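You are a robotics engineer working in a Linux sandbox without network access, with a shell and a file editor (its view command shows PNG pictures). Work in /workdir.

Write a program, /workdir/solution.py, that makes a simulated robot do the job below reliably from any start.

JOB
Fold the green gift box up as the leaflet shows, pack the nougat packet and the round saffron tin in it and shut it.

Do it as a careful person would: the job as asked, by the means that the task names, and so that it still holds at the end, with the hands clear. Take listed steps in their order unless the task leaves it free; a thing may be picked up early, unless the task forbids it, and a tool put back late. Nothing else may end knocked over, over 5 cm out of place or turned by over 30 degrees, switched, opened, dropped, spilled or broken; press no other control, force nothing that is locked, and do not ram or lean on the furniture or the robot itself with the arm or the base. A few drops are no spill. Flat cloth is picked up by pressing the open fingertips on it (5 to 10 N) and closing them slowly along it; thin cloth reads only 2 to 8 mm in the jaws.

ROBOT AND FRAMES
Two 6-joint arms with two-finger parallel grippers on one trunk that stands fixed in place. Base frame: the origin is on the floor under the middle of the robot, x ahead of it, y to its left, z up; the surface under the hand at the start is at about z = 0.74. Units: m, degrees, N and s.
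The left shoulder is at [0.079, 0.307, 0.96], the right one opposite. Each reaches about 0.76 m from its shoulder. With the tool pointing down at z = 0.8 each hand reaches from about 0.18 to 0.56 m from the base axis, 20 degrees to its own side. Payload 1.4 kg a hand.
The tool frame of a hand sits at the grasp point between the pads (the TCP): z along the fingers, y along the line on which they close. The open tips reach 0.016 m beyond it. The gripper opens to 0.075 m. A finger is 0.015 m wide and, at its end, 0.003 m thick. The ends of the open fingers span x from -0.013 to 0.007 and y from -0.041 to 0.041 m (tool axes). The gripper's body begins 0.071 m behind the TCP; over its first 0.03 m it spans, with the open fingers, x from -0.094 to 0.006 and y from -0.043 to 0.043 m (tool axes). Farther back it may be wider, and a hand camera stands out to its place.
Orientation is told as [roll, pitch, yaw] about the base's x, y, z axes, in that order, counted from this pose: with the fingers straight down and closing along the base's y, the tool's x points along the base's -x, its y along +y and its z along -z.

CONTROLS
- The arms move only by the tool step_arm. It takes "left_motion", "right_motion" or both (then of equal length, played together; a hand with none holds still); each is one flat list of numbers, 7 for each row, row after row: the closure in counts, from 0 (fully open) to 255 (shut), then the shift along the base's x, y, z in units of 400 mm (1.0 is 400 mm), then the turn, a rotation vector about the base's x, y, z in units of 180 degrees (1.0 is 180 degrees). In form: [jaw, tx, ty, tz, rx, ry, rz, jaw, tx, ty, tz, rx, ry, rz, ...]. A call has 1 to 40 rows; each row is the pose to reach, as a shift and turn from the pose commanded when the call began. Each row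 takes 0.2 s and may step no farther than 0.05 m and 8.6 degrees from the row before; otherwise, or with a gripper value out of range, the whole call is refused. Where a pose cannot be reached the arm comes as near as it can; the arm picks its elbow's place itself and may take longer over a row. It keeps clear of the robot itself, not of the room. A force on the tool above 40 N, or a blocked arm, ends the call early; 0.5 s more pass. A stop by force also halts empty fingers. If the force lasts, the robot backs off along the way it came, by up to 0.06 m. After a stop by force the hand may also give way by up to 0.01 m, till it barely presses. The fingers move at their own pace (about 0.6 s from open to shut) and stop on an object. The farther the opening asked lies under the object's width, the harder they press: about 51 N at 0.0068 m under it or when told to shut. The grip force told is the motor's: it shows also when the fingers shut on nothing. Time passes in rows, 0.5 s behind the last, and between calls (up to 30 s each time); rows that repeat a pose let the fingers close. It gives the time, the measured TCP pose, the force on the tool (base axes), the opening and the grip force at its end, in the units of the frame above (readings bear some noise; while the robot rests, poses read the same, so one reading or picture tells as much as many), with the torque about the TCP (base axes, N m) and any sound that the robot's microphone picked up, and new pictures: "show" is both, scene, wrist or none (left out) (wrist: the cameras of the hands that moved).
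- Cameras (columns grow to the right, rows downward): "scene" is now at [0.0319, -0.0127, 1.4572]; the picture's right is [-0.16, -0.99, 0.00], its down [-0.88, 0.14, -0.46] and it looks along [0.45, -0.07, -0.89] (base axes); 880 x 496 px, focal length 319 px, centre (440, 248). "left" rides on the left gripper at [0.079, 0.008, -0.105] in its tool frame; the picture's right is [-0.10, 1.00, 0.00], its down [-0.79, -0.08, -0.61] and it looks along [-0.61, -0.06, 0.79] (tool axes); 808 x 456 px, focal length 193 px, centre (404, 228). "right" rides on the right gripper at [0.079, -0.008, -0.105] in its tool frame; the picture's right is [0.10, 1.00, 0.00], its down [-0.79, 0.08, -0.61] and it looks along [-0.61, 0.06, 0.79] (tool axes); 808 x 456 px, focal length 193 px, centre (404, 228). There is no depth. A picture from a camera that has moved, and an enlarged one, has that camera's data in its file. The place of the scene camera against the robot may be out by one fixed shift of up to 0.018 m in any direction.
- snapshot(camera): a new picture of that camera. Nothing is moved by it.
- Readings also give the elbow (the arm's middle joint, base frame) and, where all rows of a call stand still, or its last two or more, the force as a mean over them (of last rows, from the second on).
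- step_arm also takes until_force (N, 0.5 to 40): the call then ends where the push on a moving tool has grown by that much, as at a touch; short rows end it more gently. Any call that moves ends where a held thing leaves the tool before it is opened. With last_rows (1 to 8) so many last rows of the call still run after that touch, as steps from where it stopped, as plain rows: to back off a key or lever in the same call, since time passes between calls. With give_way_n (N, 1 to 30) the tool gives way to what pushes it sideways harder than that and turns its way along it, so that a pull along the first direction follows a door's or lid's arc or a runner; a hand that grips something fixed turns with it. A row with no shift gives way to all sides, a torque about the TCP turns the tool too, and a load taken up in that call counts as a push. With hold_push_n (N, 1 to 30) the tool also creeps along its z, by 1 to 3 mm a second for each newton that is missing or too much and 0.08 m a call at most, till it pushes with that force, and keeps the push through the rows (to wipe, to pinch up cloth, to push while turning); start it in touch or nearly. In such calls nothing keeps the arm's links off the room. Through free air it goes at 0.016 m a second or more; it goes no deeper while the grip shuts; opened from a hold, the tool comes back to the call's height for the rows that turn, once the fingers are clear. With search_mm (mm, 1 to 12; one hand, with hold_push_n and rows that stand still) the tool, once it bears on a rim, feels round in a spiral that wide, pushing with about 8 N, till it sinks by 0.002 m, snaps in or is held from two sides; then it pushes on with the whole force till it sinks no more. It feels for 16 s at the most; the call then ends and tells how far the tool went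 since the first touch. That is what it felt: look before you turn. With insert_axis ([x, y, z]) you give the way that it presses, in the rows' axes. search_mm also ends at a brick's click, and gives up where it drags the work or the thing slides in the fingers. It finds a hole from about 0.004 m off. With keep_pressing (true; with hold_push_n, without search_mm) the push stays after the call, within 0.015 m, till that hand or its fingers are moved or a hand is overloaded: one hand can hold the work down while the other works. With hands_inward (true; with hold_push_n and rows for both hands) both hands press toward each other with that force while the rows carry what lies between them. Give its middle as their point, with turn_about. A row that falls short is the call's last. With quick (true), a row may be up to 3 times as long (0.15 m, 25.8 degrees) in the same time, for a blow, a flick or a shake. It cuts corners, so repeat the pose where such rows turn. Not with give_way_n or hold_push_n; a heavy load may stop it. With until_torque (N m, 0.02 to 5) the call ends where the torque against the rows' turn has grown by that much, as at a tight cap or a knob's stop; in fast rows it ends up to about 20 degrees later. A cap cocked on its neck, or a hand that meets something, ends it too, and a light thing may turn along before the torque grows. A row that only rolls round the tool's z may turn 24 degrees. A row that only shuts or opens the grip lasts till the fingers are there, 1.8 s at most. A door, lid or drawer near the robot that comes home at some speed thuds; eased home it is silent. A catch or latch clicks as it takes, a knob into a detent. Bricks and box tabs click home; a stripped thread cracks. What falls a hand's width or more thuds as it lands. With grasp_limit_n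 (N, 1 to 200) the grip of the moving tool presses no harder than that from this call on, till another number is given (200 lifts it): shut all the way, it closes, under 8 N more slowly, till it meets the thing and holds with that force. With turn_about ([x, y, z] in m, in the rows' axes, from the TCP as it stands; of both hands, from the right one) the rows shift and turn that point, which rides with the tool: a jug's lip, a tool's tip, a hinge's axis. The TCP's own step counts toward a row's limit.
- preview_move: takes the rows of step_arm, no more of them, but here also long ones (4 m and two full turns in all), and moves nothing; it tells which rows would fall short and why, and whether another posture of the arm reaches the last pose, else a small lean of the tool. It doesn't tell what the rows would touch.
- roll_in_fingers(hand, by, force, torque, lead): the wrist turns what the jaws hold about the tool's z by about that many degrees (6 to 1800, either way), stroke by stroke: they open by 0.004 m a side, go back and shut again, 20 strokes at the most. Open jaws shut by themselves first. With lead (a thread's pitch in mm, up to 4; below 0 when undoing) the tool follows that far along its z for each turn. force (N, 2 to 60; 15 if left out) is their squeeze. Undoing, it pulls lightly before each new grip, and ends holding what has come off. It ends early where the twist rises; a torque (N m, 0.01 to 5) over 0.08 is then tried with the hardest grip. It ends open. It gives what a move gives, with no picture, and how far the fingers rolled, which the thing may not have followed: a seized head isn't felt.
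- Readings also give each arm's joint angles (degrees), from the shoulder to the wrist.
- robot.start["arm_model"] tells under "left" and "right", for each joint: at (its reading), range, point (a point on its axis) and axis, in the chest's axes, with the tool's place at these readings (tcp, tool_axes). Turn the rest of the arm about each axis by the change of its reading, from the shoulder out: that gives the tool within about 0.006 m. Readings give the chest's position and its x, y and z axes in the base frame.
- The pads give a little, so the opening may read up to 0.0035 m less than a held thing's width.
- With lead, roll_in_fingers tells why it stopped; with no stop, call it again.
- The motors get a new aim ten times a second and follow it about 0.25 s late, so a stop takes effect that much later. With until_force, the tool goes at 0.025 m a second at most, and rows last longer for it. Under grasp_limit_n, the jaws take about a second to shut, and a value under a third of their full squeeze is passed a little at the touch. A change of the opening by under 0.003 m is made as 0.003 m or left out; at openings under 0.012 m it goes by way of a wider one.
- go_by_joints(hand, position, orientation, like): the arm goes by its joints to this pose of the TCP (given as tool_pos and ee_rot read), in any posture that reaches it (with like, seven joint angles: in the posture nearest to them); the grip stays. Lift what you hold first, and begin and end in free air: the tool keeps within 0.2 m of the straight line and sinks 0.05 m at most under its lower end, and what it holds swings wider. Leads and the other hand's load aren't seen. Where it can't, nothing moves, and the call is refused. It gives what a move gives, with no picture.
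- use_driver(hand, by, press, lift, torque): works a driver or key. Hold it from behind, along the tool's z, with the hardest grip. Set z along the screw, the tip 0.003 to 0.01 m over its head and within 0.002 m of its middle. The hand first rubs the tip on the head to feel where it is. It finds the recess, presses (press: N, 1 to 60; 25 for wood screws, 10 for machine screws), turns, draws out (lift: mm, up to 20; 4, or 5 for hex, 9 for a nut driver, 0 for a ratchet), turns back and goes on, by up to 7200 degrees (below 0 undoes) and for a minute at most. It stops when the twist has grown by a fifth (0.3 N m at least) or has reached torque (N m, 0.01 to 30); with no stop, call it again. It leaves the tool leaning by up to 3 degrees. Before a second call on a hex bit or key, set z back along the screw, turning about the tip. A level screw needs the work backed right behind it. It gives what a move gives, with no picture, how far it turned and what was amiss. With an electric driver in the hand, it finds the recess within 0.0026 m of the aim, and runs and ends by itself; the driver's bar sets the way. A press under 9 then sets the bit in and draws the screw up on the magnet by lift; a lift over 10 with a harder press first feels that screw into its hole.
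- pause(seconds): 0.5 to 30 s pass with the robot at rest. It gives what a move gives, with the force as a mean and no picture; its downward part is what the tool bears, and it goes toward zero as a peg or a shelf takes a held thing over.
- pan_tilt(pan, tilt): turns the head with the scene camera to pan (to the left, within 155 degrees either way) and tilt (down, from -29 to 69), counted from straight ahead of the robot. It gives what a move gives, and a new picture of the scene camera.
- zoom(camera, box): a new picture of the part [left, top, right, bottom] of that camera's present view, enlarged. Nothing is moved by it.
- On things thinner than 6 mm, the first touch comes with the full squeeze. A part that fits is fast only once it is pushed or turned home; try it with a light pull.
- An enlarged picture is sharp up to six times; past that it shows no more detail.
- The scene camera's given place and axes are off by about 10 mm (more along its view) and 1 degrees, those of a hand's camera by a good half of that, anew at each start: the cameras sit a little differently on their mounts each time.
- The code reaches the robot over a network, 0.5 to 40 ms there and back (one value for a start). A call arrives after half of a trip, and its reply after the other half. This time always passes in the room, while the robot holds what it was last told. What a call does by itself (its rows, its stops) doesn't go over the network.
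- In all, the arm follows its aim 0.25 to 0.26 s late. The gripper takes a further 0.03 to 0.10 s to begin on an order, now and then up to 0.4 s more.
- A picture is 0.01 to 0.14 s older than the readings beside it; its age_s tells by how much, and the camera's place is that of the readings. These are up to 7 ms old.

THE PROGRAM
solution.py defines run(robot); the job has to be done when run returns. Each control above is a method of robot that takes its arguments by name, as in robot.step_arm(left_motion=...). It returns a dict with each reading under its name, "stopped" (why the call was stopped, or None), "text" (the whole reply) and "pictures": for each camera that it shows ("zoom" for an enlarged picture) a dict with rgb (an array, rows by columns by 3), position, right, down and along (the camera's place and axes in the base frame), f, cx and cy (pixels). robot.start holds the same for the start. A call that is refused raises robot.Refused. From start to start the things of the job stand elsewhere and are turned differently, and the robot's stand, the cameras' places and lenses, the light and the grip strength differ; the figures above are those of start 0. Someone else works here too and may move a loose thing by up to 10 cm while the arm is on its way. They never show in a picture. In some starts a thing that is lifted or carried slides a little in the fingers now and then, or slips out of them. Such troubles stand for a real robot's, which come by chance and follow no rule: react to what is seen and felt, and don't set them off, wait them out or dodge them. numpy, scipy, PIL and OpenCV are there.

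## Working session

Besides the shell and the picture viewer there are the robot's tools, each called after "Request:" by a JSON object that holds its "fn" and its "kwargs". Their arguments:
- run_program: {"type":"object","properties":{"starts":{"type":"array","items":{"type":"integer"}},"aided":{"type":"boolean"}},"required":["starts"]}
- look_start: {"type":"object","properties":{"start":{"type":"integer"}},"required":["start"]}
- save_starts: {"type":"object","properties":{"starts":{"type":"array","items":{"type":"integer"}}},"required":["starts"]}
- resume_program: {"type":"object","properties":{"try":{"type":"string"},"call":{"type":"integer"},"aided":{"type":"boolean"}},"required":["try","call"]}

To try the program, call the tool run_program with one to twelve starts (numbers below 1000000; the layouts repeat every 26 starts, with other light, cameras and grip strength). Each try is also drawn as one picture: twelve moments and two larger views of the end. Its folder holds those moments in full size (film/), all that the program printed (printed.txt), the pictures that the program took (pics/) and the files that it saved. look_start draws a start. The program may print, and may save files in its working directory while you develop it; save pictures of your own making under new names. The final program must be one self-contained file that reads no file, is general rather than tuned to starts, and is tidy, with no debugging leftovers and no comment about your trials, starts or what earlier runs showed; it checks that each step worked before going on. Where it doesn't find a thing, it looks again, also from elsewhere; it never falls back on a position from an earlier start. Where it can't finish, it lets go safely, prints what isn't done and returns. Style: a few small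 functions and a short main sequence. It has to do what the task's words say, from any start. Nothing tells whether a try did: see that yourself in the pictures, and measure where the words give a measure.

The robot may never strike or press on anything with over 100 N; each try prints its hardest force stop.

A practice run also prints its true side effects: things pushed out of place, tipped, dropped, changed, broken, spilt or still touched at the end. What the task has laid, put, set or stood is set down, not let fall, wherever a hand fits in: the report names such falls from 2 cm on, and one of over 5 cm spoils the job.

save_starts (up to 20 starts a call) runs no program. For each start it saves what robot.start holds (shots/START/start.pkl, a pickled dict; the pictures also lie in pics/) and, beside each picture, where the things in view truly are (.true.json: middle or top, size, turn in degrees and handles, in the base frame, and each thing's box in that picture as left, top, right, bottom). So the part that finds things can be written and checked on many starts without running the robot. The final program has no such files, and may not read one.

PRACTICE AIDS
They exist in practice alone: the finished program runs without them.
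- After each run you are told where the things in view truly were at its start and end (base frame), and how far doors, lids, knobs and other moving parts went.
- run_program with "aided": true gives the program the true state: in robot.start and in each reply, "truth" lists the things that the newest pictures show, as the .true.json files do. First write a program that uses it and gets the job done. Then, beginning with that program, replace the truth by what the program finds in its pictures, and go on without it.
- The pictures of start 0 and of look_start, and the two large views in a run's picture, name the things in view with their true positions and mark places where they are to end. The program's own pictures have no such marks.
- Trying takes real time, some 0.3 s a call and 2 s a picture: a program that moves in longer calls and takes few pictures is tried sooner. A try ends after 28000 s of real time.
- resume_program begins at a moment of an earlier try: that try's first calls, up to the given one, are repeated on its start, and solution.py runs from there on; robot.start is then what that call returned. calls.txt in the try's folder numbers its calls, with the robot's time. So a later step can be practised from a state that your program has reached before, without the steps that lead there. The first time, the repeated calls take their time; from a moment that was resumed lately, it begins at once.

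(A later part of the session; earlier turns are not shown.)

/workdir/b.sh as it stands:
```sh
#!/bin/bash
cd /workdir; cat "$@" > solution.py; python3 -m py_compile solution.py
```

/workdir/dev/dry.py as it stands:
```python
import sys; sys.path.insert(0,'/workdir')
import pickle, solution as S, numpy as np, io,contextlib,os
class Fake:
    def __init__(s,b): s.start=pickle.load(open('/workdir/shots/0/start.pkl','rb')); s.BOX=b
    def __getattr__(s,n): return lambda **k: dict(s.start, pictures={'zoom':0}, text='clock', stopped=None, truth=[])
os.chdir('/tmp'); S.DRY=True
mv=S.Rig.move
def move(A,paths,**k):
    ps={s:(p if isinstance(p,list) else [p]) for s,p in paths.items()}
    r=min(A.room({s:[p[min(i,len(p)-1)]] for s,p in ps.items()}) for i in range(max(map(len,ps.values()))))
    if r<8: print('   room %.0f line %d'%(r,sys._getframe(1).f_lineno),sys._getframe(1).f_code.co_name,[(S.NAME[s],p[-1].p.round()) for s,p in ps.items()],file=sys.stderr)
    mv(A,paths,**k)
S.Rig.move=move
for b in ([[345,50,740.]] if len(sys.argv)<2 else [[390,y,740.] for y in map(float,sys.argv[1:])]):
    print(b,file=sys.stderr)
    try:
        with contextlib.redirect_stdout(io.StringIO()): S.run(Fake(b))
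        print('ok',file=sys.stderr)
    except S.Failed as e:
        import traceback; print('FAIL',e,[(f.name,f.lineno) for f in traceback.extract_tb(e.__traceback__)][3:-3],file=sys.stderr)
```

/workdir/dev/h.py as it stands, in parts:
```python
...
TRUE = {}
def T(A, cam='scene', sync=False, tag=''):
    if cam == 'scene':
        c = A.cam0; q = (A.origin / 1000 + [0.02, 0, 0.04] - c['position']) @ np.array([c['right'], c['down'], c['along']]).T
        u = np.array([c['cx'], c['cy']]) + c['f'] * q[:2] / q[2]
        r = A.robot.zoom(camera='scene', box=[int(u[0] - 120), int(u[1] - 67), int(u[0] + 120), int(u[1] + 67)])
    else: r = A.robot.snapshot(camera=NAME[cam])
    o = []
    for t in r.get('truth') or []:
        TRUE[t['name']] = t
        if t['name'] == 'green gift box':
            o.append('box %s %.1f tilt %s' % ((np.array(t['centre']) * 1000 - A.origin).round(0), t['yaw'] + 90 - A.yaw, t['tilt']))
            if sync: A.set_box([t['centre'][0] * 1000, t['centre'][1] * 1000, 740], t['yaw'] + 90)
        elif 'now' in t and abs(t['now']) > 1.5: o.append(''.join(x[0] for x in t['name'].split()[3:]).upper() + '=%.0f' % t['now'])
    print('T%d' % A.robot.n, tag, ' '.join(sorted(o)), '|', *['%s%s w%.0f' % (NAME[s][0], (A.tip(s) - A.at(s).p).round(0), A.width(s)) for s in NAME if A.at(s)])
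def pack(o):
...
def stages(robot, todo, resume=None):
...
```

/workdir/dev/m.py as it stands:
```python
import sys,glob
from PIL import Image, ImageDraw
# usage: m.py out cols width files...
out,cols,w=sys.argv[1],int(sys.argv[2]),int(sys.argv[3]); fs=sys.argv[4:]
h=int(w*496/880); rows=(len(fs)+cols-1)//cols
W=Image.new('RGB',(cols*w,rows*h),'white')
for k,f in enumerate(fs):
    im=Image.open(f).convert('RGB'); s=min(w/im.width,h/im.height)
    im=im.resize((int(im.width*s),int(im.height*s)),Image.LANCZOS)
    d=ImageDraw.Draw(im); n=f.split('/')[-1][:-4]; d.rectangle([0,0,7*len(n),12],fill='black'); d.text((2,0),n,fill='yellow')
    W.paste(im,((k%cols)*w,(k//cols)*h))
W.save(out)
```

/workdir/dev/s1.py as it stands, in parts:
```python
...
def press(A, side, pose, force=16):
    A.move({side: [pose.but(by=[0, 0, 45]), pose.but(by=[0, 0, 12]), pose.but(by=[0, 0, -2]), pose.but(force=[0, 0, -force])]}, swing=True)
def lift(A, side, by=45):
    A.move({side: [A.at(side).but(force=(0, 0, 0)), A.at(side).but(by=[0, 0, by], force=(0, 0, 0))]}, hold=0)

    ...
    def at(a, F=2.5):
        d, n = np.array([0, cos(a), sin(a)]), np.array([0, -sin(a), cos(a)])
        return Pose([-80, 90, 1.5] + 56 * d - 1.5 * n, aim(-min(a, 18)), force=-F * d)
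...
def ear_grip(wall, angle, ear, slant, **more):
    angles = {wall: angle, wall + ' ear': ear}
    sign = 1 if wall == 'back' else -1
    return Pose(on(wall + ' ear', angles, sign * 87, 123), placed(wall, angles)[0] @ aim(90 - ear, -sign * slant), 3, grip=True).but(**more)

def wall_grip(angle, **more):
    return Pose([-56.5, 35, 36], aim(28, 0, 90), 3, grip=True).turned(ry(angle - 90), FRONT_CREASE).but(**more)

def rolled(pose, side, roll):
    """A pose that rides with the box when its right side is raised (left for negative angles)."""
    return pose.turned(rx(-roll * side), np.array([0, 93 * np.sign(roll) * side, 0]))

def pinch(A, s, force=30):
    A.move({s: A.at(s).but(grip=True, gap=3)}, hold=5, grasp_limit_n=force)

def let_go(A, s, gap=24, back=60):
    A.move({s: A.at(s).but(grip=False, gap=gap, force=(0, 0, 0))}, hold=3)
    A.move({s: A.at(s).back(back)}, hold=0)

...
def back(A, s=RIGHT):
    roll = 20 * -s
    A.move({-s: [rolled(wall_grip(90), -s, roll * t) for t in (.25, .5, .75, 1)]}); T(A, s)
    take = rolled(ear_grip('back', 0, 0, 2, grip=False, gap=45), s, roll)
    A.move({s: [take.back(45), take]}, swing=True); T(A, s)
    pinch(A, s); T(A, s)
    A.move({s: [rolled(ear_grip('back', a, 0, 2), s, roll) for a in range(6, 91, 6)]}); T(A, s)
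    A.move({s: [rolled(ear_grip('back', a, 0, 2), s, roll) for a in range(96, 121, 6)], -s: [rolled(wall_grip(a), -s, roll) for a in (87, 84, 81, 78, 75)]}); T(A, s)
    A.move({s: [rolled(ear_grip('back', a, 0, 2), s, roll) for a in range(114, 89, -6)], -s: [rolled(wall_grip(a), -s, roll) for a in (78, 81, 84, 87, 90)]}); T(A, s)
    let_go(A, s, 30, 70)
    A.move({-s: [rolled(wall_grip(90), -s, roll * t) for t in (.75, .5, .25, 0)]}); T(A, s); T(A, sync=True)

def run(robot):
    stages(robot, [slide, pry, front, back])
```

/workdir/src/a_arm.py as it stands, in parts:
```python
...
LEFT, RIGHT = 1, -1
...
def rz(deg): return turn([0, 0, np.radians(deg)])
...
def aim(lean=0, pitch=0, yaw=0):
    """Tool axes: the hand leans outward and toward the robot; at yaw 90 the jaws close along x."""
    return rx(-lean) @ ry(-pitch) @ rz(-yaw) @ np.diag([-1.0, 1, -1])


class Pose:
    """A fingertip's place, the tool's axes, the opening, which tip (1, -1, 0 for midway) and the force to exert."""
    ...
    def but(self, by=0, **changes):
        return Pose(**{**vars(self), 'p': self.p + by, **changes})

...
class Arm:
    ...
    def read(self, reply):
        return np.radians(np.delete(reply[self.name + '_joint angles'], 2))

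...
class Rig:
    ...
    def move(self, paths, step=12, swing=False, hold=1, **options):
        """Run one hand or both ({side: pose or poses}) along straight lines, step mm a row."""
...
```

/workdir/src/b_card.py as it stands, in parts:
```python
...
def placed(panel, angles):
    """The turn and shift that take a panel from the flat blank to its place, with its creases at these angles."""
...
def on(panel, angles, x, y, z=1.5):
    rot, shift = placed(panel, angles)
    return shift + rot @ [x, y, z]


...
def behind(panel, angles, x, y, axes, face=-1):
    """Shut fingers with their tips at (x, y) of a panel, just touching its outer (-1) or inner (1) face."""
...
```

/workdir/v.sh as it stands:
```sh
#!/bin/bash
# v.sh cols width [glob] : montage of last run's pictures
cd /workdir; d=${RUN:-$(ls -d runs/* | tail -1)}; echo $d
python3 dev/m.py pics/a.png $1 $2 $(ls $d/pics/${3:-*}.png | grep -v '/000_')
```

View /workdir/pics/a.png

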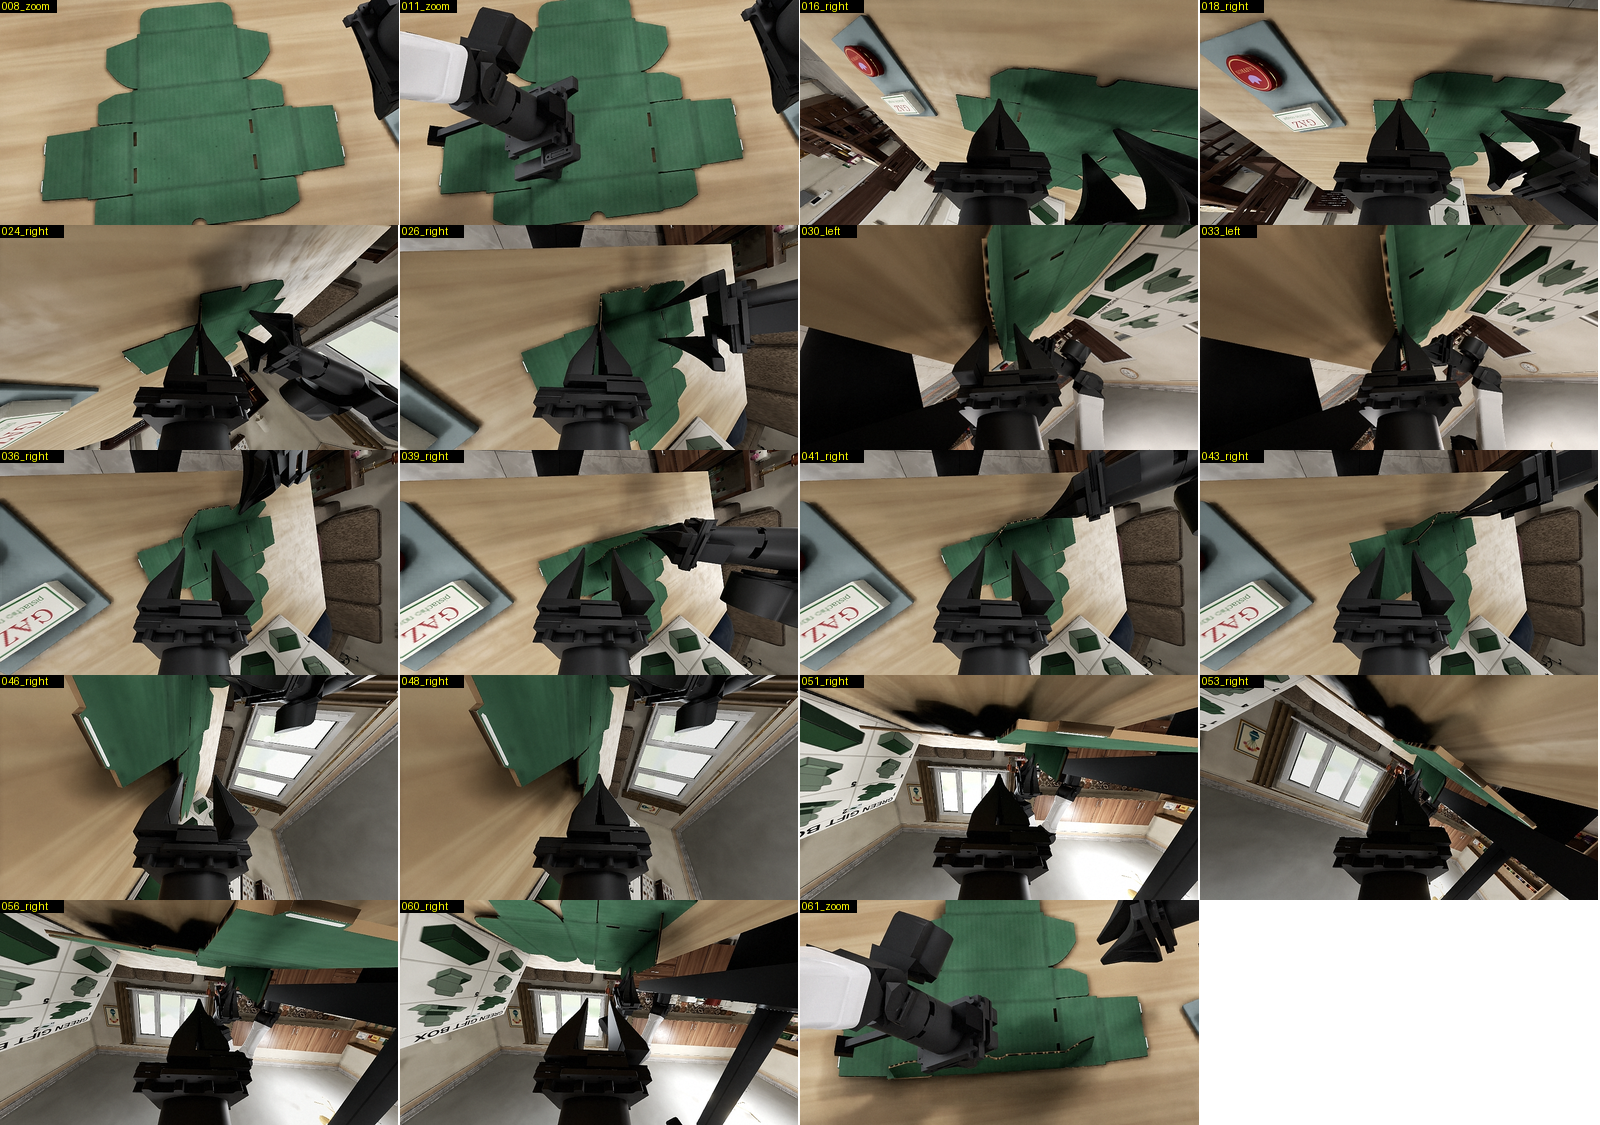

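```bash
cd /workdir; python3 - <<'E'
s=open('dev/s1.py').read()
s=s.replace("np.array([0, 93 * np.sign(roll) * side, 0])","np.array([0, 220 * np.sign(roll) * side, 0])")
s=s.replace("    roll = 20 * -s\n","    roll = 12 * -s\n    A.move({-s: wall_grip(90, gap=14, grip=False)}, hold=3); pinch(A, -s, 50); T(A, s, sync=True)\n")
s=s.replace("grip=False, gap=45), s, roll)","grip=False, gap=60), s, roll)")
s=s.replace("[slide, pry, front, back]","[back], ('025_start0', 'front')")
open('dev/s1.py','w').write(s)
s=open('dev/h.py').read()
s=s.replace("def T(A, cam='scene', sync=False, tag=''):","def T(A, cam='scene', sync=False, tag='', show=()):")
s=s.replace("    print('T%d'","    o += ['%s@%s' % (n, (rz(-A.yaw) @ (np.array(t['centre']) * 1000 - A.origin)).round(0)) for t in r.get('truth') or [] for n in show if t['name'] == 'green gift box ' + n]\n    print('T%d'")
open('dev/h.py','w').write(s)
E
sed -i "s/take\]}, swing=True); T(A, s)\$/take]}, swing=True); T(A, s, show=['right back ear']); print(take.p)/" dev/s1.py; ./b.sh src/a_arm.py src/b_card.py dev/h.py dev/s1.py; python3 dev/dry.py
```

```text
[345, 50, 740.0]
ok
```

Request:
{"fn": "resume_program", "kwargs": {"try": "025_start0", "call": 32, "aided": true}}

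```text
start 0: the program ran to its end; ended at 98 s after 20 calls; force stops 0; side effects: gift box front is still touched; picture: runs/026_start0/film.png
truly, at the start (base frame, m): green gift box middle [0.345, 0.05, 0.741], turned -90.0 degrees; nougat packet middle [0.385, -0.315, 0.756], turned -75.0 degrees; green gift box inside top [0.349, 0.05, 0.743], turned -90.0 degrees; round saffron tin middle [0.296, -0.338, 0.756], turned -75.0 degrees; sweets board middle [0.339, -0.327, 0.744], turned -75.0 degrees; green gift box left inner wall middle [0.345, 0.238, 0.741], turned to 0.0 degrees (shut 90.0, open 0.0); green gift box left wall top middle [0.345, 0.206, 0.741], turned to 0.0 degrees (shut 90.0, open 0.0); green gift box right inner wall middle [0.345, -0.138, 0.741], turned to 0.0 degrees (shut 90.0, open 0.0); green gift box left outer wall middle [0.345, 0.173, 0.741], turned to -0.0 degrees (shut 90.0, open 0.0); green gift box right wall top middle [0.345, -0.106, 0.741], turned to 0.0 degrees (shut 90.0, open 0.0); green gift box left front ear middle [0.26, 0.165, 0.741], turned to -0.0 degrees (shut 90.0, open 0.0); green gift box right outer wall middle [0.345, -0.073, 0.741], turned to -0.0 degrees (shut 90.0, open 0.0); green gift box left back ear middle [0.43, 0.165, 0.741], turned to 0.0 degrees (shut 90.0, open 0.0); green gift box right back ear middle [0.43, -0.065, 0.741], turned to 0.0 degrees (shut 90.0, open 0.0); green gift box right front ear middle [0.26, -0.065, 0.741], turned to -0.0 degrees (shut 90.0, open 0.0); green gift box right lid wing middle [0.516, -0.054, 0.741], turned to 0.0 degrees (shut 90.0, open 0.0)
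truly, at the end (base frame, m): green gift box middle [0.405, 0.045, 0.742], turned -92.0 degrees; nougat packet middle [0.385, -0.315, 0.756], turned -75.0 degrees; green gift box inside top [0.409, 0.045, 0.744], turned -92.0 degrees; round saffron tin middle [0.296, -0.338, 0.756], turned -75.0 degrees; green gift box front wall middle [0.348, 0.048, 0.772], turned to 89.0 degrees (shut 90.0, open 0.0); green gift box left front ear middle [0.351, 0.162, 0.77], turned to -0.9 degrees (shut 90.0, open 0.0); green gift box left outer wall middle [0.409, 0.168, 0.742], turned to 0.8 degrees (shut 90.0, open 0.0); green gift box right lid wing middle [0.533, -0.062, 0.829], turned to 0.4 degrees (shut 90.0, open 0.0); green gift box right back ear middle [0.475, -0.072, 0.764], turned to 0.5 degrees (shut 90.0, open 0.0); green gift box left wall top middle [0.41, 0.201, 0.742], turned to 1.3 degrees (shut 90.0, open 0.0); green gift box right inner wall middle [0.398, -0.143, 0.742], turned to 0.8 degrees (shut 90.0, open 0.0); green gift box right wall top middle [0.399, -0.11, 0.742], turned to 0.4 degrees (shut 90.0, open 0.0); green gift box back wall middle [0.481, 0.043, 0.764], turned to 48.7 degrees (shut 90.0, open 0.0); green gift box right outer wall middle [0.4, -0.078, 0.743], turned to -1.2 degrees (shut 90.0, open 0.0); green gift box left back ear middle [0.483, 0.158, 0.763], turned to 1.2 degrees (shut 90.0, open 0.0); green gift box right front ear middle [0.357, -0.064, 0.772], turned to 32.0 degrees (shut 90.0, open 0.0)
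truly, parts that move: green gift box left inner wall turns from 90 (shut) to 0 (open) degrees: 0 at the start, 0 to 1.5 on the way, 1.3 at the end; green gift box left wall top turns from 90 (shut) to 0 (open) degrees: 0 at the start, 0 to 5.4 on the way, 1.3 at the end; green gift box right inner wall turns from 90 (shut) to 0 (open) degrees: 0 at the start, 0 to 4.2 on the way, 0.8 at the end; green gift box left outer wall turns from 90 (shut) to 0 (open) degrees: -0 at the start, -0 to 2.4 on the way, 0.8 at the end; green gift box right wall top turns from 90 (shut) to 0 (open) degrees: 0 at the start, 0 to 7 on the way, 0.4 at the end; green gift box left front ear turns from 90 (shut) to 0 (open) degrees: -0 at the start, -0.9 to 0.2 on the way, -0.9 at the end; green gift box right outer wall turns from 90 (shut) to 0 (open) degrees: -0 at the start, -14.4 to 0.4 on the way, -1.2 at the end; green gift box left back ear turns from 90 (shut) to 0 (open) degrees: 0 at the start, 0 to 1.5 on the way, 1.2 at the end
T35  FW=88 RFE=32 box [ 7. -3.  2.] 0.0 tilt 1 | l[ 5. -2.  2.] w2 r[ 1.  2. -0.] w40
T37  FW=84 LOW=2 RFE=32 box [ 2.  7. 38.] 0.0 tilt 12 | l[ 2.  4. -2.] w2 r[ 2.  2. -0.] w40
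T39  BW=2 FW=82 LOW=2 LWT=2 RFE=32 box [ 4.  9. 37.] 0.0 tilt 12 right back ear@[  89. -106.   48.] | l[ 2.  5. -3.] w2 r[-3. -1. -7.] w60
[ 87.  115.2  72.8]
T41  FW=89 RBE=2 RFE=32 box [ 4. 10. 44.] 1.0 tilt 10 | l[ 1.  5. -2.] w2 r[-2. -1. -8.] w2
T43  BW=84 FW=93 RFE=32 box [-4.  8. 48.] 0.0 tilt 12 | l[-5.  3. -2.] w2 r[-3.  2. -3.] w2
T45  BW=111 FW=83 RFE=32 box [-6. 11. 47.] 0.0 tilt 13 | l[-7.  4. -6.] w2 r[-4. -2. -0.] w2
T47  BW=89 FW=88 RFE=32 box [ 2.  4. 48.] 0.0 tilt 13 | l[1. 1. 1.] w2 r[ 0.  6. -5.] w2
T51  BW=49 FW=89 RFE=32 box [ 1. -2.  2.] 0.0 tilt 0 | l[-1. -1.  1.] w2 r[ 3.  1. -1.] w30
T52  BW=49 FW=89 RFE=32 box [ 1. -2.  2.] 0.0 tilt 0 | l[-1. -1.  1.] w2 r[ 3.  1. -1.] w30
== back ends at call 52
```

```bash
cd /workdir; ./v.sh 4 400
```

```text
runs/026_start0
```

View /workdir/pics/a.png

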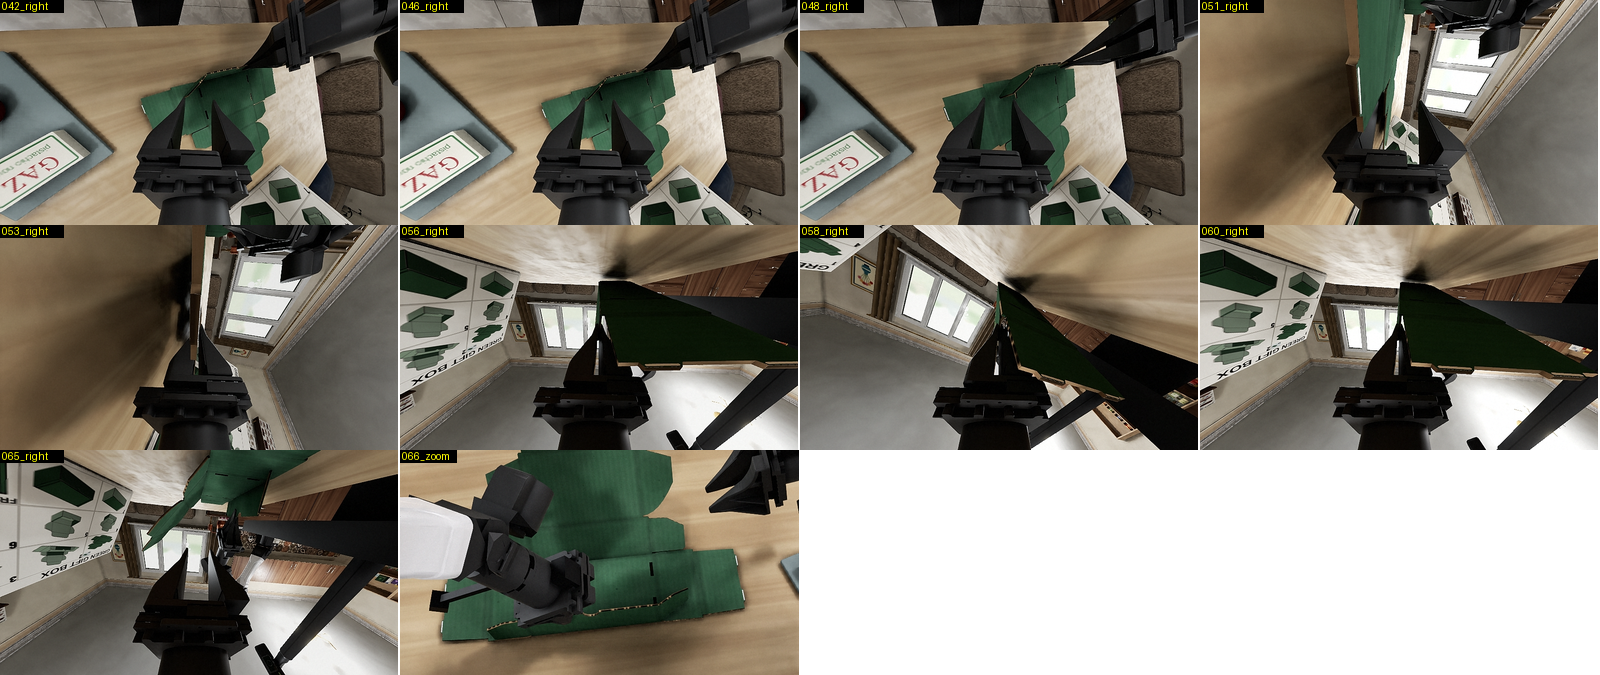

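```bash
cd /workdir; python3 - <<'E'
s=open('dev/s1.py').read()
s=s[:s.index('def run(')]+'''def test(A, s=RIGHT):
    roll = 12 * -s
    A.move({-s: wall_grip(90, gap=70, grip=False)}, hold=3); T(A, s, tag='free'); pinch(A, -s, 50)
    A.move({-s: [rolled(wall_grip(90), -s, roll * t) for t in (.25, .5, .75, 1)]})
    take = rolled(ear_grip('back', 0, 0, 2, grip=False, gap=60), s, roll)
    A.move({s: [take.back(45).but(by=[0, 0, -12]), take.but(by=[0, 0, -12])]}, swing=True)
    pinch(A, s)
    def to(a, b): A.move({s: [rolled(ear_grip('back', v, 0, 2), s, roll) for v in np.linspace(a, b, int(abs(b - a) / 6) + 2)]})
    last = 0
    for top, wait, free in ((60, 0, 35), (90, 0, 50), (115, 0, 60), (115, 0, 60), (115, 28, 60), (135, 0, 70)):
        to(last, top)
        if wait: A.robot.pause(seconds=wait)
        T(A, s, tag='at %d' % top)
        to(top, free); last = free
        A.move({s: A.at(s).but(grip=False, gap=60)}, hold=4); T(A, s, tag='free'); pinch(A, s)
    A.move({s: A.at(s).but(grip=False, gap=60)}, hold=4); A.robot.pause(seconds=28); T(A, s, tag='free later')
def run(robot):
    stages(robot, [test], ('025_start0', 'front'))
'''
open('dev/s1.py','w').write(s)
E
./b.sh src/a_arm.py src/b_card.py dev/h.py dev/s1.py; python3 dev/dry.py
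```

```text
[345, 50, 740.0]
ok
```

Request:
{"fn": "resume_program", "kwargs": {"try": "025_start0", "call": 32, "aided": true}}

```text
start 0: the program ran to its end; ended at 223 s after 46 calls; force stops 0; side effects: gift box front is still touched; picture: runs/027_start0/film.png
truly, at the start (base frame, m): green gift box middle [0.345, 0.05, 0.741], turned -90.0 degrees; nougat packet middle [0.385, -0.315, 0.756], turned -75.0 degrees; green gift box inside top [0.349, 0.05, 0.743], turned -90.0 degrees; round saffron tin middle [0.296, -0.338, 0.756], turned -75.0 degrees; sweets board middle [0.339, -0.327, 0.744], turned -75.0 degrees; green gift box left inner wall middle [0.345, 0.238, 0.741], turned to 0.0 degrees (shut 90.0, open 0.0); green gift box left wall top middle [0.345, 0.206, 0.741], turned to 0.0 degrees (shut 90.0, open 0.0); green gift box right inner wall middle [0.345, -0.138, 0.741], turned to 0.0 degrees (shut 90.0, open 0.0); green gift box left outer wall middle [0.345, 0.173, 0.741], turned to -0.0 degrees (shut 90.0, open 0.0); green gift box right wall top middle [0.345, -0.106, 0.741], turned to 0.0 degrees (shut 90.0, open 0.0); green gift box left front ear middle [0.26, 0.165, 0.741], turned to -0.0 degrees (shut 90.0, open 0.0); green gift box right outer wall middle [0.345, -0.073, 0.741], turned to -0.0 degrees (shut 90.0, open 0.0); green gift box left back ear middle [0.43, 0.165, 0.741], turned to 0.0 degrees (shut 90.0, open 0.0); green gift box right back ear middle [0.43, -0.065, 0.741], turned to 0.0 degrees (shut 90.0, open 0.0); green gift box right front ear middle [0.26, -0.065, 0.741], turned to -0.0 degrees (shut 90.0, open 0.0); green gift box right lid wing middle [0.516, -0.054, 0.741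], turned to 0.0 degrees (shut 90.0, open 0.0)
truly, at the end (base frame, m): green gift box middle [0.393, 0.057, 0.775], turned -92.0 degrees; nougat packet middle [0.385, -0.315, 0.756], turned -75.0 degrees; green gift box inside top [0.397, 0.057, 0.776], turned -92.0 degrees; round saffron tin middle [0.296, -0.338, 0.756], turned -75.0 degrees; green gift box front wall middle [0.337, 0.066, 0.81], turned to 82.6 degrees (shut 90.0, open 0.0); green gift box right back ear middle [0.469, -0.058, 0.803], turned to 0.6 degrees (shut 90.0, open 0.0); green gift box left front ear middle [0.341, 0.178, 0.788], turned to -0.0 degrees (shut 90.0, open 0.0); green gift box right lid wing middle [0.545, -0.042, 0.842], turned to 0.3 degrees (shut 90.0, open 0.0); green gift box right outer wall middle [0.388, -0.064, 0.797], turned to -1.7 degrees (shut 90.0, open 0.0); green gift box right wall top middle [0.387, -0.096, 0.802], turned to 0.1 degrees (shut 90.0, open 0.0); green gift box right inner wall middle [0.385, -0.128, 0.807], turned to 0.5 degrees (shut 90.0, open 0.0); green gift box left outer wall middle [0.398, 0.178, 0.753], turned to 2.4 degrees (shut 90.0, open 0.0); green gift box right front ear middle [0.346, -0.044, 0.83], turned to 31.9 degrees (shut 90.0, open 0.0); green gift box back wall middle [0.475, 0.055, 0.782], turned to 36.0 degrees (shut 90.0, open 0.0); green gift box lid middle [0.549, 0.06, 0.822], turned to 0.3 degrees (shut 90.0, open 0.0); green gift box left back ear middle [0.478, 0.168, 0.76], turned to 1.2 degrees (shut 90.0, open 0.0)
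truly, parts that move: green gift box left inner wall turns from 90 (shut) to 0 (open) degrees: 0 at the start, 0 to 1.7 on the way, 1.7 at the end; green gift box left wall top turns from 90 (shut) to 0 (open) degrees: 0 at the start, 0 to 4.7 on the way, 4.4 at the end; green gift box right inner wall turns from 90 (shut) to 0 (open) degrees: 0 at the start, 0 to 1.3 on the way, 0.5 at the end; green gift box left outer wall turns from 90 (shut) to 0 (open) degrees: -0 at the start, -0 to 2.5 on the way, 2.4 at the end; green gift box right wall top turns from 90 (shut) to 0 (open) degrees: 0 at the start, 0 to 1.3 on the way, 0.1 at the end; green gift box left front ear turns from 90 (shut) to 0 (open) degrees: -0 at the start, -0.6 to -0 on the way, -0 at the end; green gift box right outer wall turns from 90 (shut) to 0 (open) degrees: -0 at the start, -2.1 to -0 on the way, -1.7 at the end; green gift box left back ear turns from 90 (shut) to 0 (open) degrees: 0 at the start, 0 to 1.4 on the way, 1.2 at the end
T34 free FW=57 RFE=32 box [19. -2.  2.] -1.0 tilt 0 | l[-1.  1. -3.] w70 r[ 1.  2. -0.] w40
T40 at 60 BW=48 FW=97 RFE=32 ROW=-2 box [-3.  7. 47.] 0.0 tilt 14 | l[-4.  2.  0.] w2 r[-6.  0. -1.] w2
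T43 free BW=21 FW=84 LOW=2 LWT=4 RBE=4 RFE=32 ROW=-2 box [ 0.  6. 36.] 0.0 tilt 13 | l[-2.  2.  0.] w2 r[-3.  2. -3.] w60
T46 at 90 BW=86 FW=90 RFE=32 ROW=-2 box [-7.  8. 40.] -1.0 tilt 11 | l[-7.  4. -1.] w2 r[-6.  1. -4.] w2
T49 free BW=36 FW=84 LOW=2 LWT=5 RFE=32 ROW=-2 box [-4.  7. 35.] 0.0 tilt 13 | l[-5.  3. -0.] w2 r[4. 0. 2.] w60
T52 at 115 BW=36 FW=84 LOW=2 LWT=5 RFE=32 ROW=-2 box [-4.  7. 35.] 0.0 tilt 13 | l[-5.  4. -1.] w2 r[-0.  1. -3.] w0
T55 free BW=36 FW=84 LOW=2 LWT=5 RFE=32 ROW=-2 box [-4.  7. 35.] 0.0 tilt 13 | l[-5.  3. -0.] w2 r[-0. -0.  2.] w60
T58 at 115 BW=36 FW=84 LOW=2 LWT=5 RFE=32 ROW=-2 box [-4.  7. 35.] 0.0 tilt 13 | l[-5.  4. -0.] w2 r[-2.  0. -4.] w0
T61 free BW=36 FW=84 LOW=2 LWT=5 RFE=32 ROW=-2 box [-4.  7. 35.] 0.0 tilt 13 | l[-5.  4. -0.] w2 r[-0. -0.  1.] w60
T65 at 115 BW=36 FW=83 LOW=2 LWT=5 RFE=32 ROW=-2 box [-4.  7. 35.] 0.0 tilt 13 | l[-5.  4.  0.] w2 r[-1.  1. -2.] w0
T68 free BW=36 FW=83 LOW=2 LWT=5 RFE=32 ROW=-2 box [-4.  7. 35.] 0.0 tilt 13 | l[-5.  4.  1.] w2 r[1. 0. 1.] w60
T71 at 135 BW=36 FW=83 LOW=2 LWT=5 RFE=32 ROW=-2 box [-4.  7. 35.] 0.0 tilt 13 | l[-5.  4.  0.] w2 r[-1.  0. -1.] w0
T74 free BW=36 FW=83 LOW=2 LWT=5 RFE=32 ROW=-2 box [-4.  7. 35.] 0.0 tilt 13 | l[-5.  4.  0.] w2 r[0. 1. 1.] w60
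T78 free later BW=36 FW=83 LOW=2 LWT=4 RFE=32 ROW=-2 box [-4.  7. 35.] 0.0 tilt 13 | l[-5.  4.  1.] w2 r[1. 1. 2.] w60
== test ends at call 78
```

```bash
cd /workdir; python3 - <<'E'
s=open('dev/s1.py').read()
s=s[:s.index('def test(')]+'''def test(A, s=RIGHT):
    press(A, s, Pose([75, 40, 3], aim(40, 0, 90), 30))
    A.move({-s: [wall_grip(a) for a in (80, 70, 60)]})
    let_go(A, -s, 30, 50); T(A, s, sync=True)
    def at(a, F=3):
        pitch = np.interp(a, [55, 90, 150], [42, 25, 0])
        p = behind('front', {'front': a}, -102, 35, aim(10, pitch, 90))
        return p.but(force=placed('front', {'front': a})[0] @ [0, 0, F])
    A.move({-s: [at(55, 0).but(by=[-15, 0, 45]), at(55, 0).but(by=[-8, 0, 0]), at(57, 0)]}, step=8)
    last = 60
    for top in (120, 140, 160, 178):
        A.move({-s: [at(a) for a in list(range(last, top, 10)) + [top]]}); T(A, s, tag='at %d' % top); last = top
    A.move({-s: at(178, 10)}); T(A, s, tag='press')
    A.move({-s: [at(a, 0) for a in range(170, 59, -10)]}); T(A, s, tag='free'); T(A)
def run(robot):
    stages(robot, [test], ('025_start0', 'front'))
'''
open('dev/s1.py','w').write(s)
E
./b.sh src/a_arm.py src/b_card.py dev/h.py dev/s1.py; python3 dev/dry.py
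```

```text
[345, 50, 740.0]
   room 4 line 435 test [('left', array([-85.,  35.,  37.]))]
   room 1 line 438 test [('left', array([-24.,  35.,  33.]))]
   room -14 line 438 test [('left', array([-15.,  35.,  20.]))]
   room -14 line 438 test [('left', array([-11.,  35.,   6.]))]
   room -12 line 439 test [('left', array([-11.,  35.,   6.]))]
   room -14 line 440 test [('left', array([-83.,  35.,  39.]))]
ok
```

```bash
cd /workdir; sed -i 's/Pose(\[75, 40, 3\], aim(40, 0, 90), 30)/Pose([98, 60, 3], aim(45, 0, 90), 20)/; s/aim(10, pitch, 90)/aim(20, pitch, 90)/' dev/s1.py; ./b.sh src/a_arm.py src/b_card.py dev/h.py dev/s1.py; python3 dev/dry.py
```

```text
[345, 50, 740.0]
   room 6 line 435 test [('left', array([-85.,  35.,  37.]))]
ok
```

Request:
{"fn": "resume_program", "kwargs": {"try": "025_start0", "call": 32, "aided": true}}

```text
start 0: the program ran to its end; ended at 97 s after 19 calls; force stops 0; side effects: gift box back is still touched; picture: runs/028_start0/film.png
truly, at the start (base frame, m): green gift box middle [0.345, 0.05, 0.741], turned -90.0 degrees; nougat packet middle [0.385, -0.315, 0.756], turned -75.0 degrees; green gift box inside top [0.349, 0.05, 0.743], turned -90.0 degrees; round saffron tin middle [0.296, -0.338, 0.756], turned -75.0 degrees; sweets board middle [0.339, -0.327, 0.744], turned -75.0 degrees; green gift box left inner wall middle [0.345, 0.238, 0.741], turned to 0.0 degrees (shut 90.0, open 0.0); green gift box left wall top middle [0.345, 0.206, 0.741], turned to 0.0 degrees (shut 90.0, open 0.0); green gift box right inner wall middle [0.345, -0.138, 0.741], turned to 0.0 degrees (shut 90.0, open 0.0); green gift box left outer wall middle [0.345, 0.173, 0.741], turned to -0.0 degrees (shut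 90.0, open 0.0); green gift box right wall top middle [0.345, -0.106, 0.741], turned to 0.0 degrees (shut 90.0, open 0.0); green gift box left front ear middle [0.26, 0.165, 0.741], turned to -0.0 degrees (shut 90.0, open 0.0); green gift box right outer wall middle [0.345, -0.073, 0.741], turned to -0.0 degrees (shut 90.0, open 0.0); green gift box left back ear middle [0.43, 0.165, 0.741], turned to 0.0 degrees (shut 90.0, open 0.0); green gift box right back ear middle [0.43, -0.065, 0.741], turned to 0.0 degrees (shut 90.0, open 0.0); green gift box right front ear middle [0.26, -0.065, 0.741], turned to -0.0 degrees (shut 90.0, open 0.0); green gift box right lid wing middle [0.516, -0.054, 0.741], turned to 0.0 degrees (shut 90.0, open 0.0)
truly, at the end (base frame, m): green gift box middle [0.407, 0.054, 0.742], turned -96.0 degrees; nougat packet middle [0.385, -0.315, 0.756], turned -75.0 degrees; green gift box inside top [0.411, 0.053, 0.743], turned -96.0 degrees; round saffron tin middle [0.296, -0.338, 0.756], turned -75.0 degrees; green gift box front wall middle [0.335, 0.061, 0.766], turned to 57.3 degrees (shut 90.0, open 0.0); green gift box right back ear middle [0.48, -0.069, 0.742], turned to 0.4 degrees (shut 90.0, open 0.0); green gift box back wall middle [0.493, 0.045, 0.741], turned to 0.1 degrees (shut 90.0, open 0.0); green gift box right lid wing middle [0.567, -0.067, 0.742], turned to 0.4 degrees (shut 90.0, open 0.0); green gift box left front ear middle [0.347, 0.175, 0.765], turned to -0.6 degrees (shut 90.0, open 0.0); green gift box lid middle [0.577, 0.037, 0.742], turned to 0.2 degrees (shut 90.0, open 0.0); green gift box right outer wall middle [0.395, -0.069, 0.742], turned to 0.7 degrees (shut 90.0, open 0.0); green gift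 box right wall top middle [0.392, -0.101, 0.742], turned to 1.2 degrees (shut 90.0, open 0.0); green gift box right front ear middle [0.335, -0.051, 0.772], turned to 30.5 degrees (shut 90.0, open 0.0); green gift box left outer wall middle [0.419, 0.176, 0.742], turned to 0.5 degrees (shut 90.0, open 0.0); green gift box right inner wall middle [0.388, -0.134, 0.744], turned to 1.3 degrees (shut 90.0, open 0.0); green gift box tuck flap middle [0.657, 0.029, 0.742], turned to -0.0 degrees (shut 90.0, open 0.0)
truly, parts that move: green gift box left inner wall turns from 90 (shut) to 0 (open) degrees: 0 at the start, 0 to 0.2 on the way, 0.2 at the end; green gift box left wall top turns from 90 (shut) to 0 (open) degrees: 0 at the start, 0 to 1.3 on the way, 1.2 at the end; green gift box right inner wall turns from 90 (shut) to 0 (open) degrees: 0 at the start, 0 to 1.3 on the way, 1.3 at the end; green gift box left outer wall turns from 90 (shut) to 0 (open) degrees: -0 at the start, -0 to 0.9 on the way, 0.5 at the end; green gift box right wall top turns from 90 (shut) to 0 (open) degrees: 0 at the start, 0 to 1.3 on the way, 1.2 at the end; green gift box left front ear turns from 90 (shut) to 0 (open) degrees: -0 at the start, -0.6 to -0 on the way, -0.6 at the end; green gift box right outer wall turns from 90 (shut) to 0 (open) degrees: -0 at the start, -0.9 to 0.7 on the way, 0.7 at the end; green gift box left back ear turns from 90 (shut) to 0 (open) degrees: 0 at the start, 0 to 1.4 on the way, 1.4 at the end
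T37  FW=57 RFE=32 box [ 1. -1.  2.] 0.0 tilt 0 | l[ 1. -4.  2.] w30 r[-4.  2. -4.] w22
T40 at 120 FW=94 RFE=32 box [3. 2. 2.] -1.0 tilt 0 | l[-13.  -0.  -4.] w0 r[-2.  3. -4.] w21
T42 at 140 FW=95 RFE=32 box [4. 2. 2.] -1.0 tilt 0 | l[-29.   0.  -0.] w0 r[-2.  3. -4.] w21
T44 at 160 FW=95 RFE=32 box [4. 2. 2.] -1.0 tilt 0 | l[-42.  -0.  12.] w0 r[-2.  3. -4.] w21
T46 at 178 FW=95 RFE=31 box [4. 2. 2.] -1.0 tilt 0 | l[-52.  -0.  18.] w0 r[-2.  3. -4.] w21
T48 press FW=96 RFE=31 box [4. 2. 2.] -1.0 tilt 0 | l[-57.   1.  11.] w0 r[-2.  3. -3.] w21
T50 free FW=57 RFE=30 box [9. 5. 2.] -4.0 tilt 0 | l[-4.  5. -4.] w0 r[ 0.  4. -3.] w21
T51  FW=57 RFE=30 box [9. 5. 2.] -4.0 tilt 0 | l[-4.  5. -4.] w0 r[ 0.  4. -3.] w21
== test ends at call 51
```

```bash
cd /workdir; python3 - <<'E'
s=open('dev/s1.py').read()
s=s[:s.index('def test(')]+'''def test(A, s=RIGHT):
    scoop = Pose([-86, 156, 1], aim(50, 12), 22, 1)
    A.move({s: [scoop.but(by=[0, 0, 40]), scoop.but(by=[0, 0, 8]), scoop.but(force=[0, 0, -1]), scoop.but(p=[-86, 136, 1], force=[0, 0, -1])]}, swing=True, step=5)
    def ear(e, r, **k): return Pose(on('front ear', {'front ear': e}, -86, 90 + r, -1), aim(min(50, 90 - e), 12), 22, 1).but(**k)
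    A.move({s: [ear(15, 45).but(by=[0, 2, -3]), ear(40, 44), ear(45, 34), ear_grip('front', 0, 60, 13, gap=14, grip=False)]}, step=5)
    lift(A, -s, 30); press(A, -s, Pose([10, 75, 3], aim(50, 0, 90), 60))
    let_go(A, s, 20, 50); T(A, s)
    def at(a, F=1.5):
        p = behind('front ear', {'front ear': a}, -84, 128, aim(np.interp(a, [30, 90, 150], [55, 30, 0]), 8))
        return p.but(force=placed('front ear', {'front ear': a})[0] @ [0, 0, F])
    A.move({s: [at(30, 0).but(by=[0, 30, 35]), at(30, 0).but(by=[0, 20, -3]), at(30, 0)]}, step=8)
    last = 30
    for top, wait in ((90, 0), (90, 28), (120, 0), (150, 0), (178, 0)):
        A.move({s: [at(a) for a in list(range(last, top, 10)) + [top]]})
        if wait: A.robot.pause(seconds=wait)
        T(A, s, tag='at %d' % top)
        if top == 178: A.move({s: at(178, 10)}); T(A, s, tag='press')
        last = top // 2 - 15
        A.move({s: [at(a, 0) for a in range(top, last, -10)]}); T(A, s, tag='free')
def run(robot):
    stages(robot, [test], ('025_start0', 'pry'))
'''
open('dev/s1.py','w').write(s)
E
./b.sh src/a_arm.py src/b_card.py dev/h.py dev/s1.py; python3 dev/dry.py
```

```text
[345, 50, 740.0]
   room -11 line 429 test [('right', array([-86., 136.,   1.]))]
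   room -11 line 431 test [('right', array([-87., 106.,  30.]))]
   room -11 line 396 let_go [('right', array([-87., 106.,  30.]))]
   room -1 line 397 let_go [('right', array([-98., 131.,  72.]))]
   room -1 line 437 test [('right', array([-84., 127.,  13.]))]
   room -0 line 440 test [('right', array([-84.,  94.,  40.]))]
   room -0 line 445 test [('right', array([-84., 123.,  21.]))]
   room -0 line 440 test [('right', array([-84.,  94.,  40.]))]
   room -0 line 445 test [('right', array([-84., 123.,  21.]))]
   room -0 line 440 test [('right', array([-84.,  74.,  36.]))]
   room 0 line 445 test [('right', array([-84., 118.,  28.]))]
   room 0 line 440 test [('right', array([-84.,  59.,  23.]))]
   room 1 line 445 test [('right', array([-84., 106.,  36.]))]
   room 1 line 440 test [('right', array([-84.,  52.,   5.]))]
   room 6 line 443 test [('right', array([-84.,  52.,   5.]))]
   room 2 line 445 test [('right', array([-84., 101.,  38.]))]
ok
```

Request:
{"fn": "resume_program", "kwargs": {"try": "025_start0", "call": 14, "aided": true}}

```text
start 0: the program ran to its end; ended at 113 s after 31 calls; force stops 0; side effects: gift box is still touched; picture: runs/029_start0/film.png
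truly, at the start (base frame, m): green gift box middle [0.345, 0.05, 0.741], turned -90.0 degrees; nougat packet middle [0.385, -0.315, 0.756], turned -75.0 degrees; green gift box inside top [0.349, 0.05, 0.743], turned -90.0 degrees; round saffron tin middle [0.296, -0.338, 0.756], turned -75.0 degrees; sweets board middle [0.339, -0.327, 0.744], turned -75.0 degrees; green gift box left inner wall middle [0.345, 0.238, 0.741], turned to 0.0 degrees (shut 90.0, open 0.0); green gift box left wall top middle [0.345, 0.206, 0.741], turned to 0.0 degrees (shut 90.0, open 0.0); green gift box right inner wall middle [0.345, -0.138, 0.741], turned to 0.0 degrees (shut 90.0, open 0.0); green gift box left outer wall middle [0.345, 0.173, 0.741], turned to -0.0 degrees (shut 90.0, open 0.0); green gift box right wall top middle [0.345, -0.106, 0.741], turned to 0.0 degrees (shut 90.0, open 0.0); green gift box left front ear middle [0.26, 0.165, 0.741], turned to -0.0 degrees (shut 90.0, open 0.0); green gift box right outer wall middle [0.345, -0.073, 0.741], turned to -0.0 degrees (shut 90.0, open 0.0); green gift box left back ear middle [0.43, 0.165, 0.741], turned to 0.0 degrees (shut 90.0, open 0.0); green gift box right back ear middle [0.43, -0.065, 0.741], turned to 0.0 degrees (shut 90.0, open 0.0); green gift box right front ear middle [0.26, -0.065, 0.741], turned to -0.0 degrees (shut 90.0, open 0.0); green gift box right lid wing middle [0.516, -0.054, 0.741], turned to 0.0 degrees (shut 90.0, open 0.0)
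truly, at the end (base frame, m): green gift box middle [0.399, 0.064, 0.741], turned -94.0 degrees; nougat packet middle [0.385, -0.315, 0.756], turned -75.0 degrees; green gift box inside top [0.403, 0.064, 0.743], turned -94.0 degrees; round saffron tin middle [0.296, -0.338, 0.756], turned -75.0 degrees; green gift box right front ear middle [0.308, -0.016, 0.766], turned to 97.3 degrees (shut 90.0, open 0.0); green gift box left outer wall middle [0.409, 0.187, 0.742], turned to 0.4 degrees (shut 90.0, open 0.0); green gift box left wall top middle [0.411, 0.219, 0.742], turned to 0.0 degrees (shut 90.0, open 0.0); green gift box left back ear middle [0.493, 0.172, 0.742], turned to 0.4 degrees (shut 90.0, open 0.0); green gift box right outer wall middle [0.39, -0.059, 0.742], turned to 0.0 degrees (shut 90.0, open 0.0); green gift box left front ear middle [0.324, 0.185, 0.742], turned to 0.1 degrees (shut 90.0, open 0.0); green gift box right wall top middle [0.387, -0.091, 0.742], turned to -0.0 degrees (shut 90.0, open 0.0); green gift box back wall middle [0.485, 0.057, 0.741], turned to 0.0 degrees (shut 90.0, open 0.0); green gift box right inner wall middle [0.385, -0.124, 0.742], turned to -0.0 degrees (shut 90.0, open 0.0); green gift box front wall middle [0.314, 0.071, 0.741], turned to 0.0 degrees (shut 90.0, open 0.0); green gift box left inner wall middle [0.414, 0.252, 0.742], turned to 0.0 degrees (shut 90.0, open 0.0); green gift box left lid wing middle [0.578, 0.154, 0.742], turned to 0.6 degrees (shut 90.0, open 0.0)
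truly, parts that move: green gift box left inner wall turns from 90 (shut) to 0 (open) degrees: 0 at the start, 0 to 0 on the way, 0 at the end; green gift box left wall top turns from 90 (shut) to 0 (open) degrees: 0 at the start, 0 to 0 on the way, 0 at the end; green gift box right inner wall turns from 90 (shut) to 0 (open) degrees: 0 at the start, 0 to 0 on the way, -0 at the end; green gift box left outer wall turns from 90 (shut) to 0 (open) degrees: -0 at the start, -0 to 0.4 on the way, 0.4 at the end; green gift box right wall top turns from 90 (shut) to 0 (open) degrees: 0 at the start, 0 to 0 on the way, -0 at the end; green gift box left front ear turns from 90 (shut) to 0 (open) degrees: -0 at the start, -0 to 0.1 on the way, 0.1 at the end; green gift box right outer wall turns from 90 (shut) to 0 (open) degrees: -0 at the start, -0 to -0 on the way, 0 at the end; green gift box left back ear turns from 90 (shut) to 0 (open) degrees: 0 at the start, 0 to 0.4 on the way, 0.4 at the end
T21  RFE=23 box [ 2. 15.  1.] -2.0 tilt 0 | l[-7. -1.  0.] w60 r[ 0. -1. -0.] w20
T24 at 90 RFE=80 box [ 2. 15.  1.] -2.0 tilt 0 | l[-7. -1. -0.] w60 r[  7. -12.  14.] w0
T26 free RFE=31 box [ 1. 15.  1.] -2.0 tilt 0 | l[-7. -1. -0.] w60 r[-4.  2. -2.] w0
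T29 at 90 RFE=31 box [ 1. 15.  1.] -2.0 tilt 0 | l[-7.  0. -0.] w60 r[ 4. -9.  4.] w0
T31 free RFE=30 box [ 1. 15.  1.] -2.0 tilt 0 | l[-8.  0. -0.] w60 r[-4.  2. -4.] w0
T33 at 120 RFE=30 box [ 1. 15.  1.] -2.0 tilt 0 | l[-8.  0. -0.] w60 r[ 3. -8.  1.] w0
T35 free RFE=31 box [ 1. 15.  1.] -2.0 tilt 0 | l[-8.  0. -0.] w60 r[-3.  2. -4.] w0
T37 at 150 RFE=131 box [ 1. 15.  1.] -2.0 tilt 0 | l[-8.  0. -0.] w60 r[ 2. -4.  2.] w0
T39 free RFE=68 box [ 1. 15.  1.] -2.0 tilt 0 | l[-8.  0. -0.] w60 r[-1.  0. -2.] w0
T41 at 178 RFE=171 box [ 1. 15.  1.] -2.0 tilt 0 | l[-8.  0. -0.] w60 r[ 4. -6.  2.] w0
T43 press RFE=172 box [ 1. 15.  1.] -2.0 tilt 0 | l[-8.  0. -0.] w60 r[ 3. -6.  0.] w0
T45 free RFE=97 box [ 1. 15.  1.] -2.0 tilt 0 | l[-7.  0.  0.] w60 r[-4.  1. -3.] w0
== test ends at call 45
```

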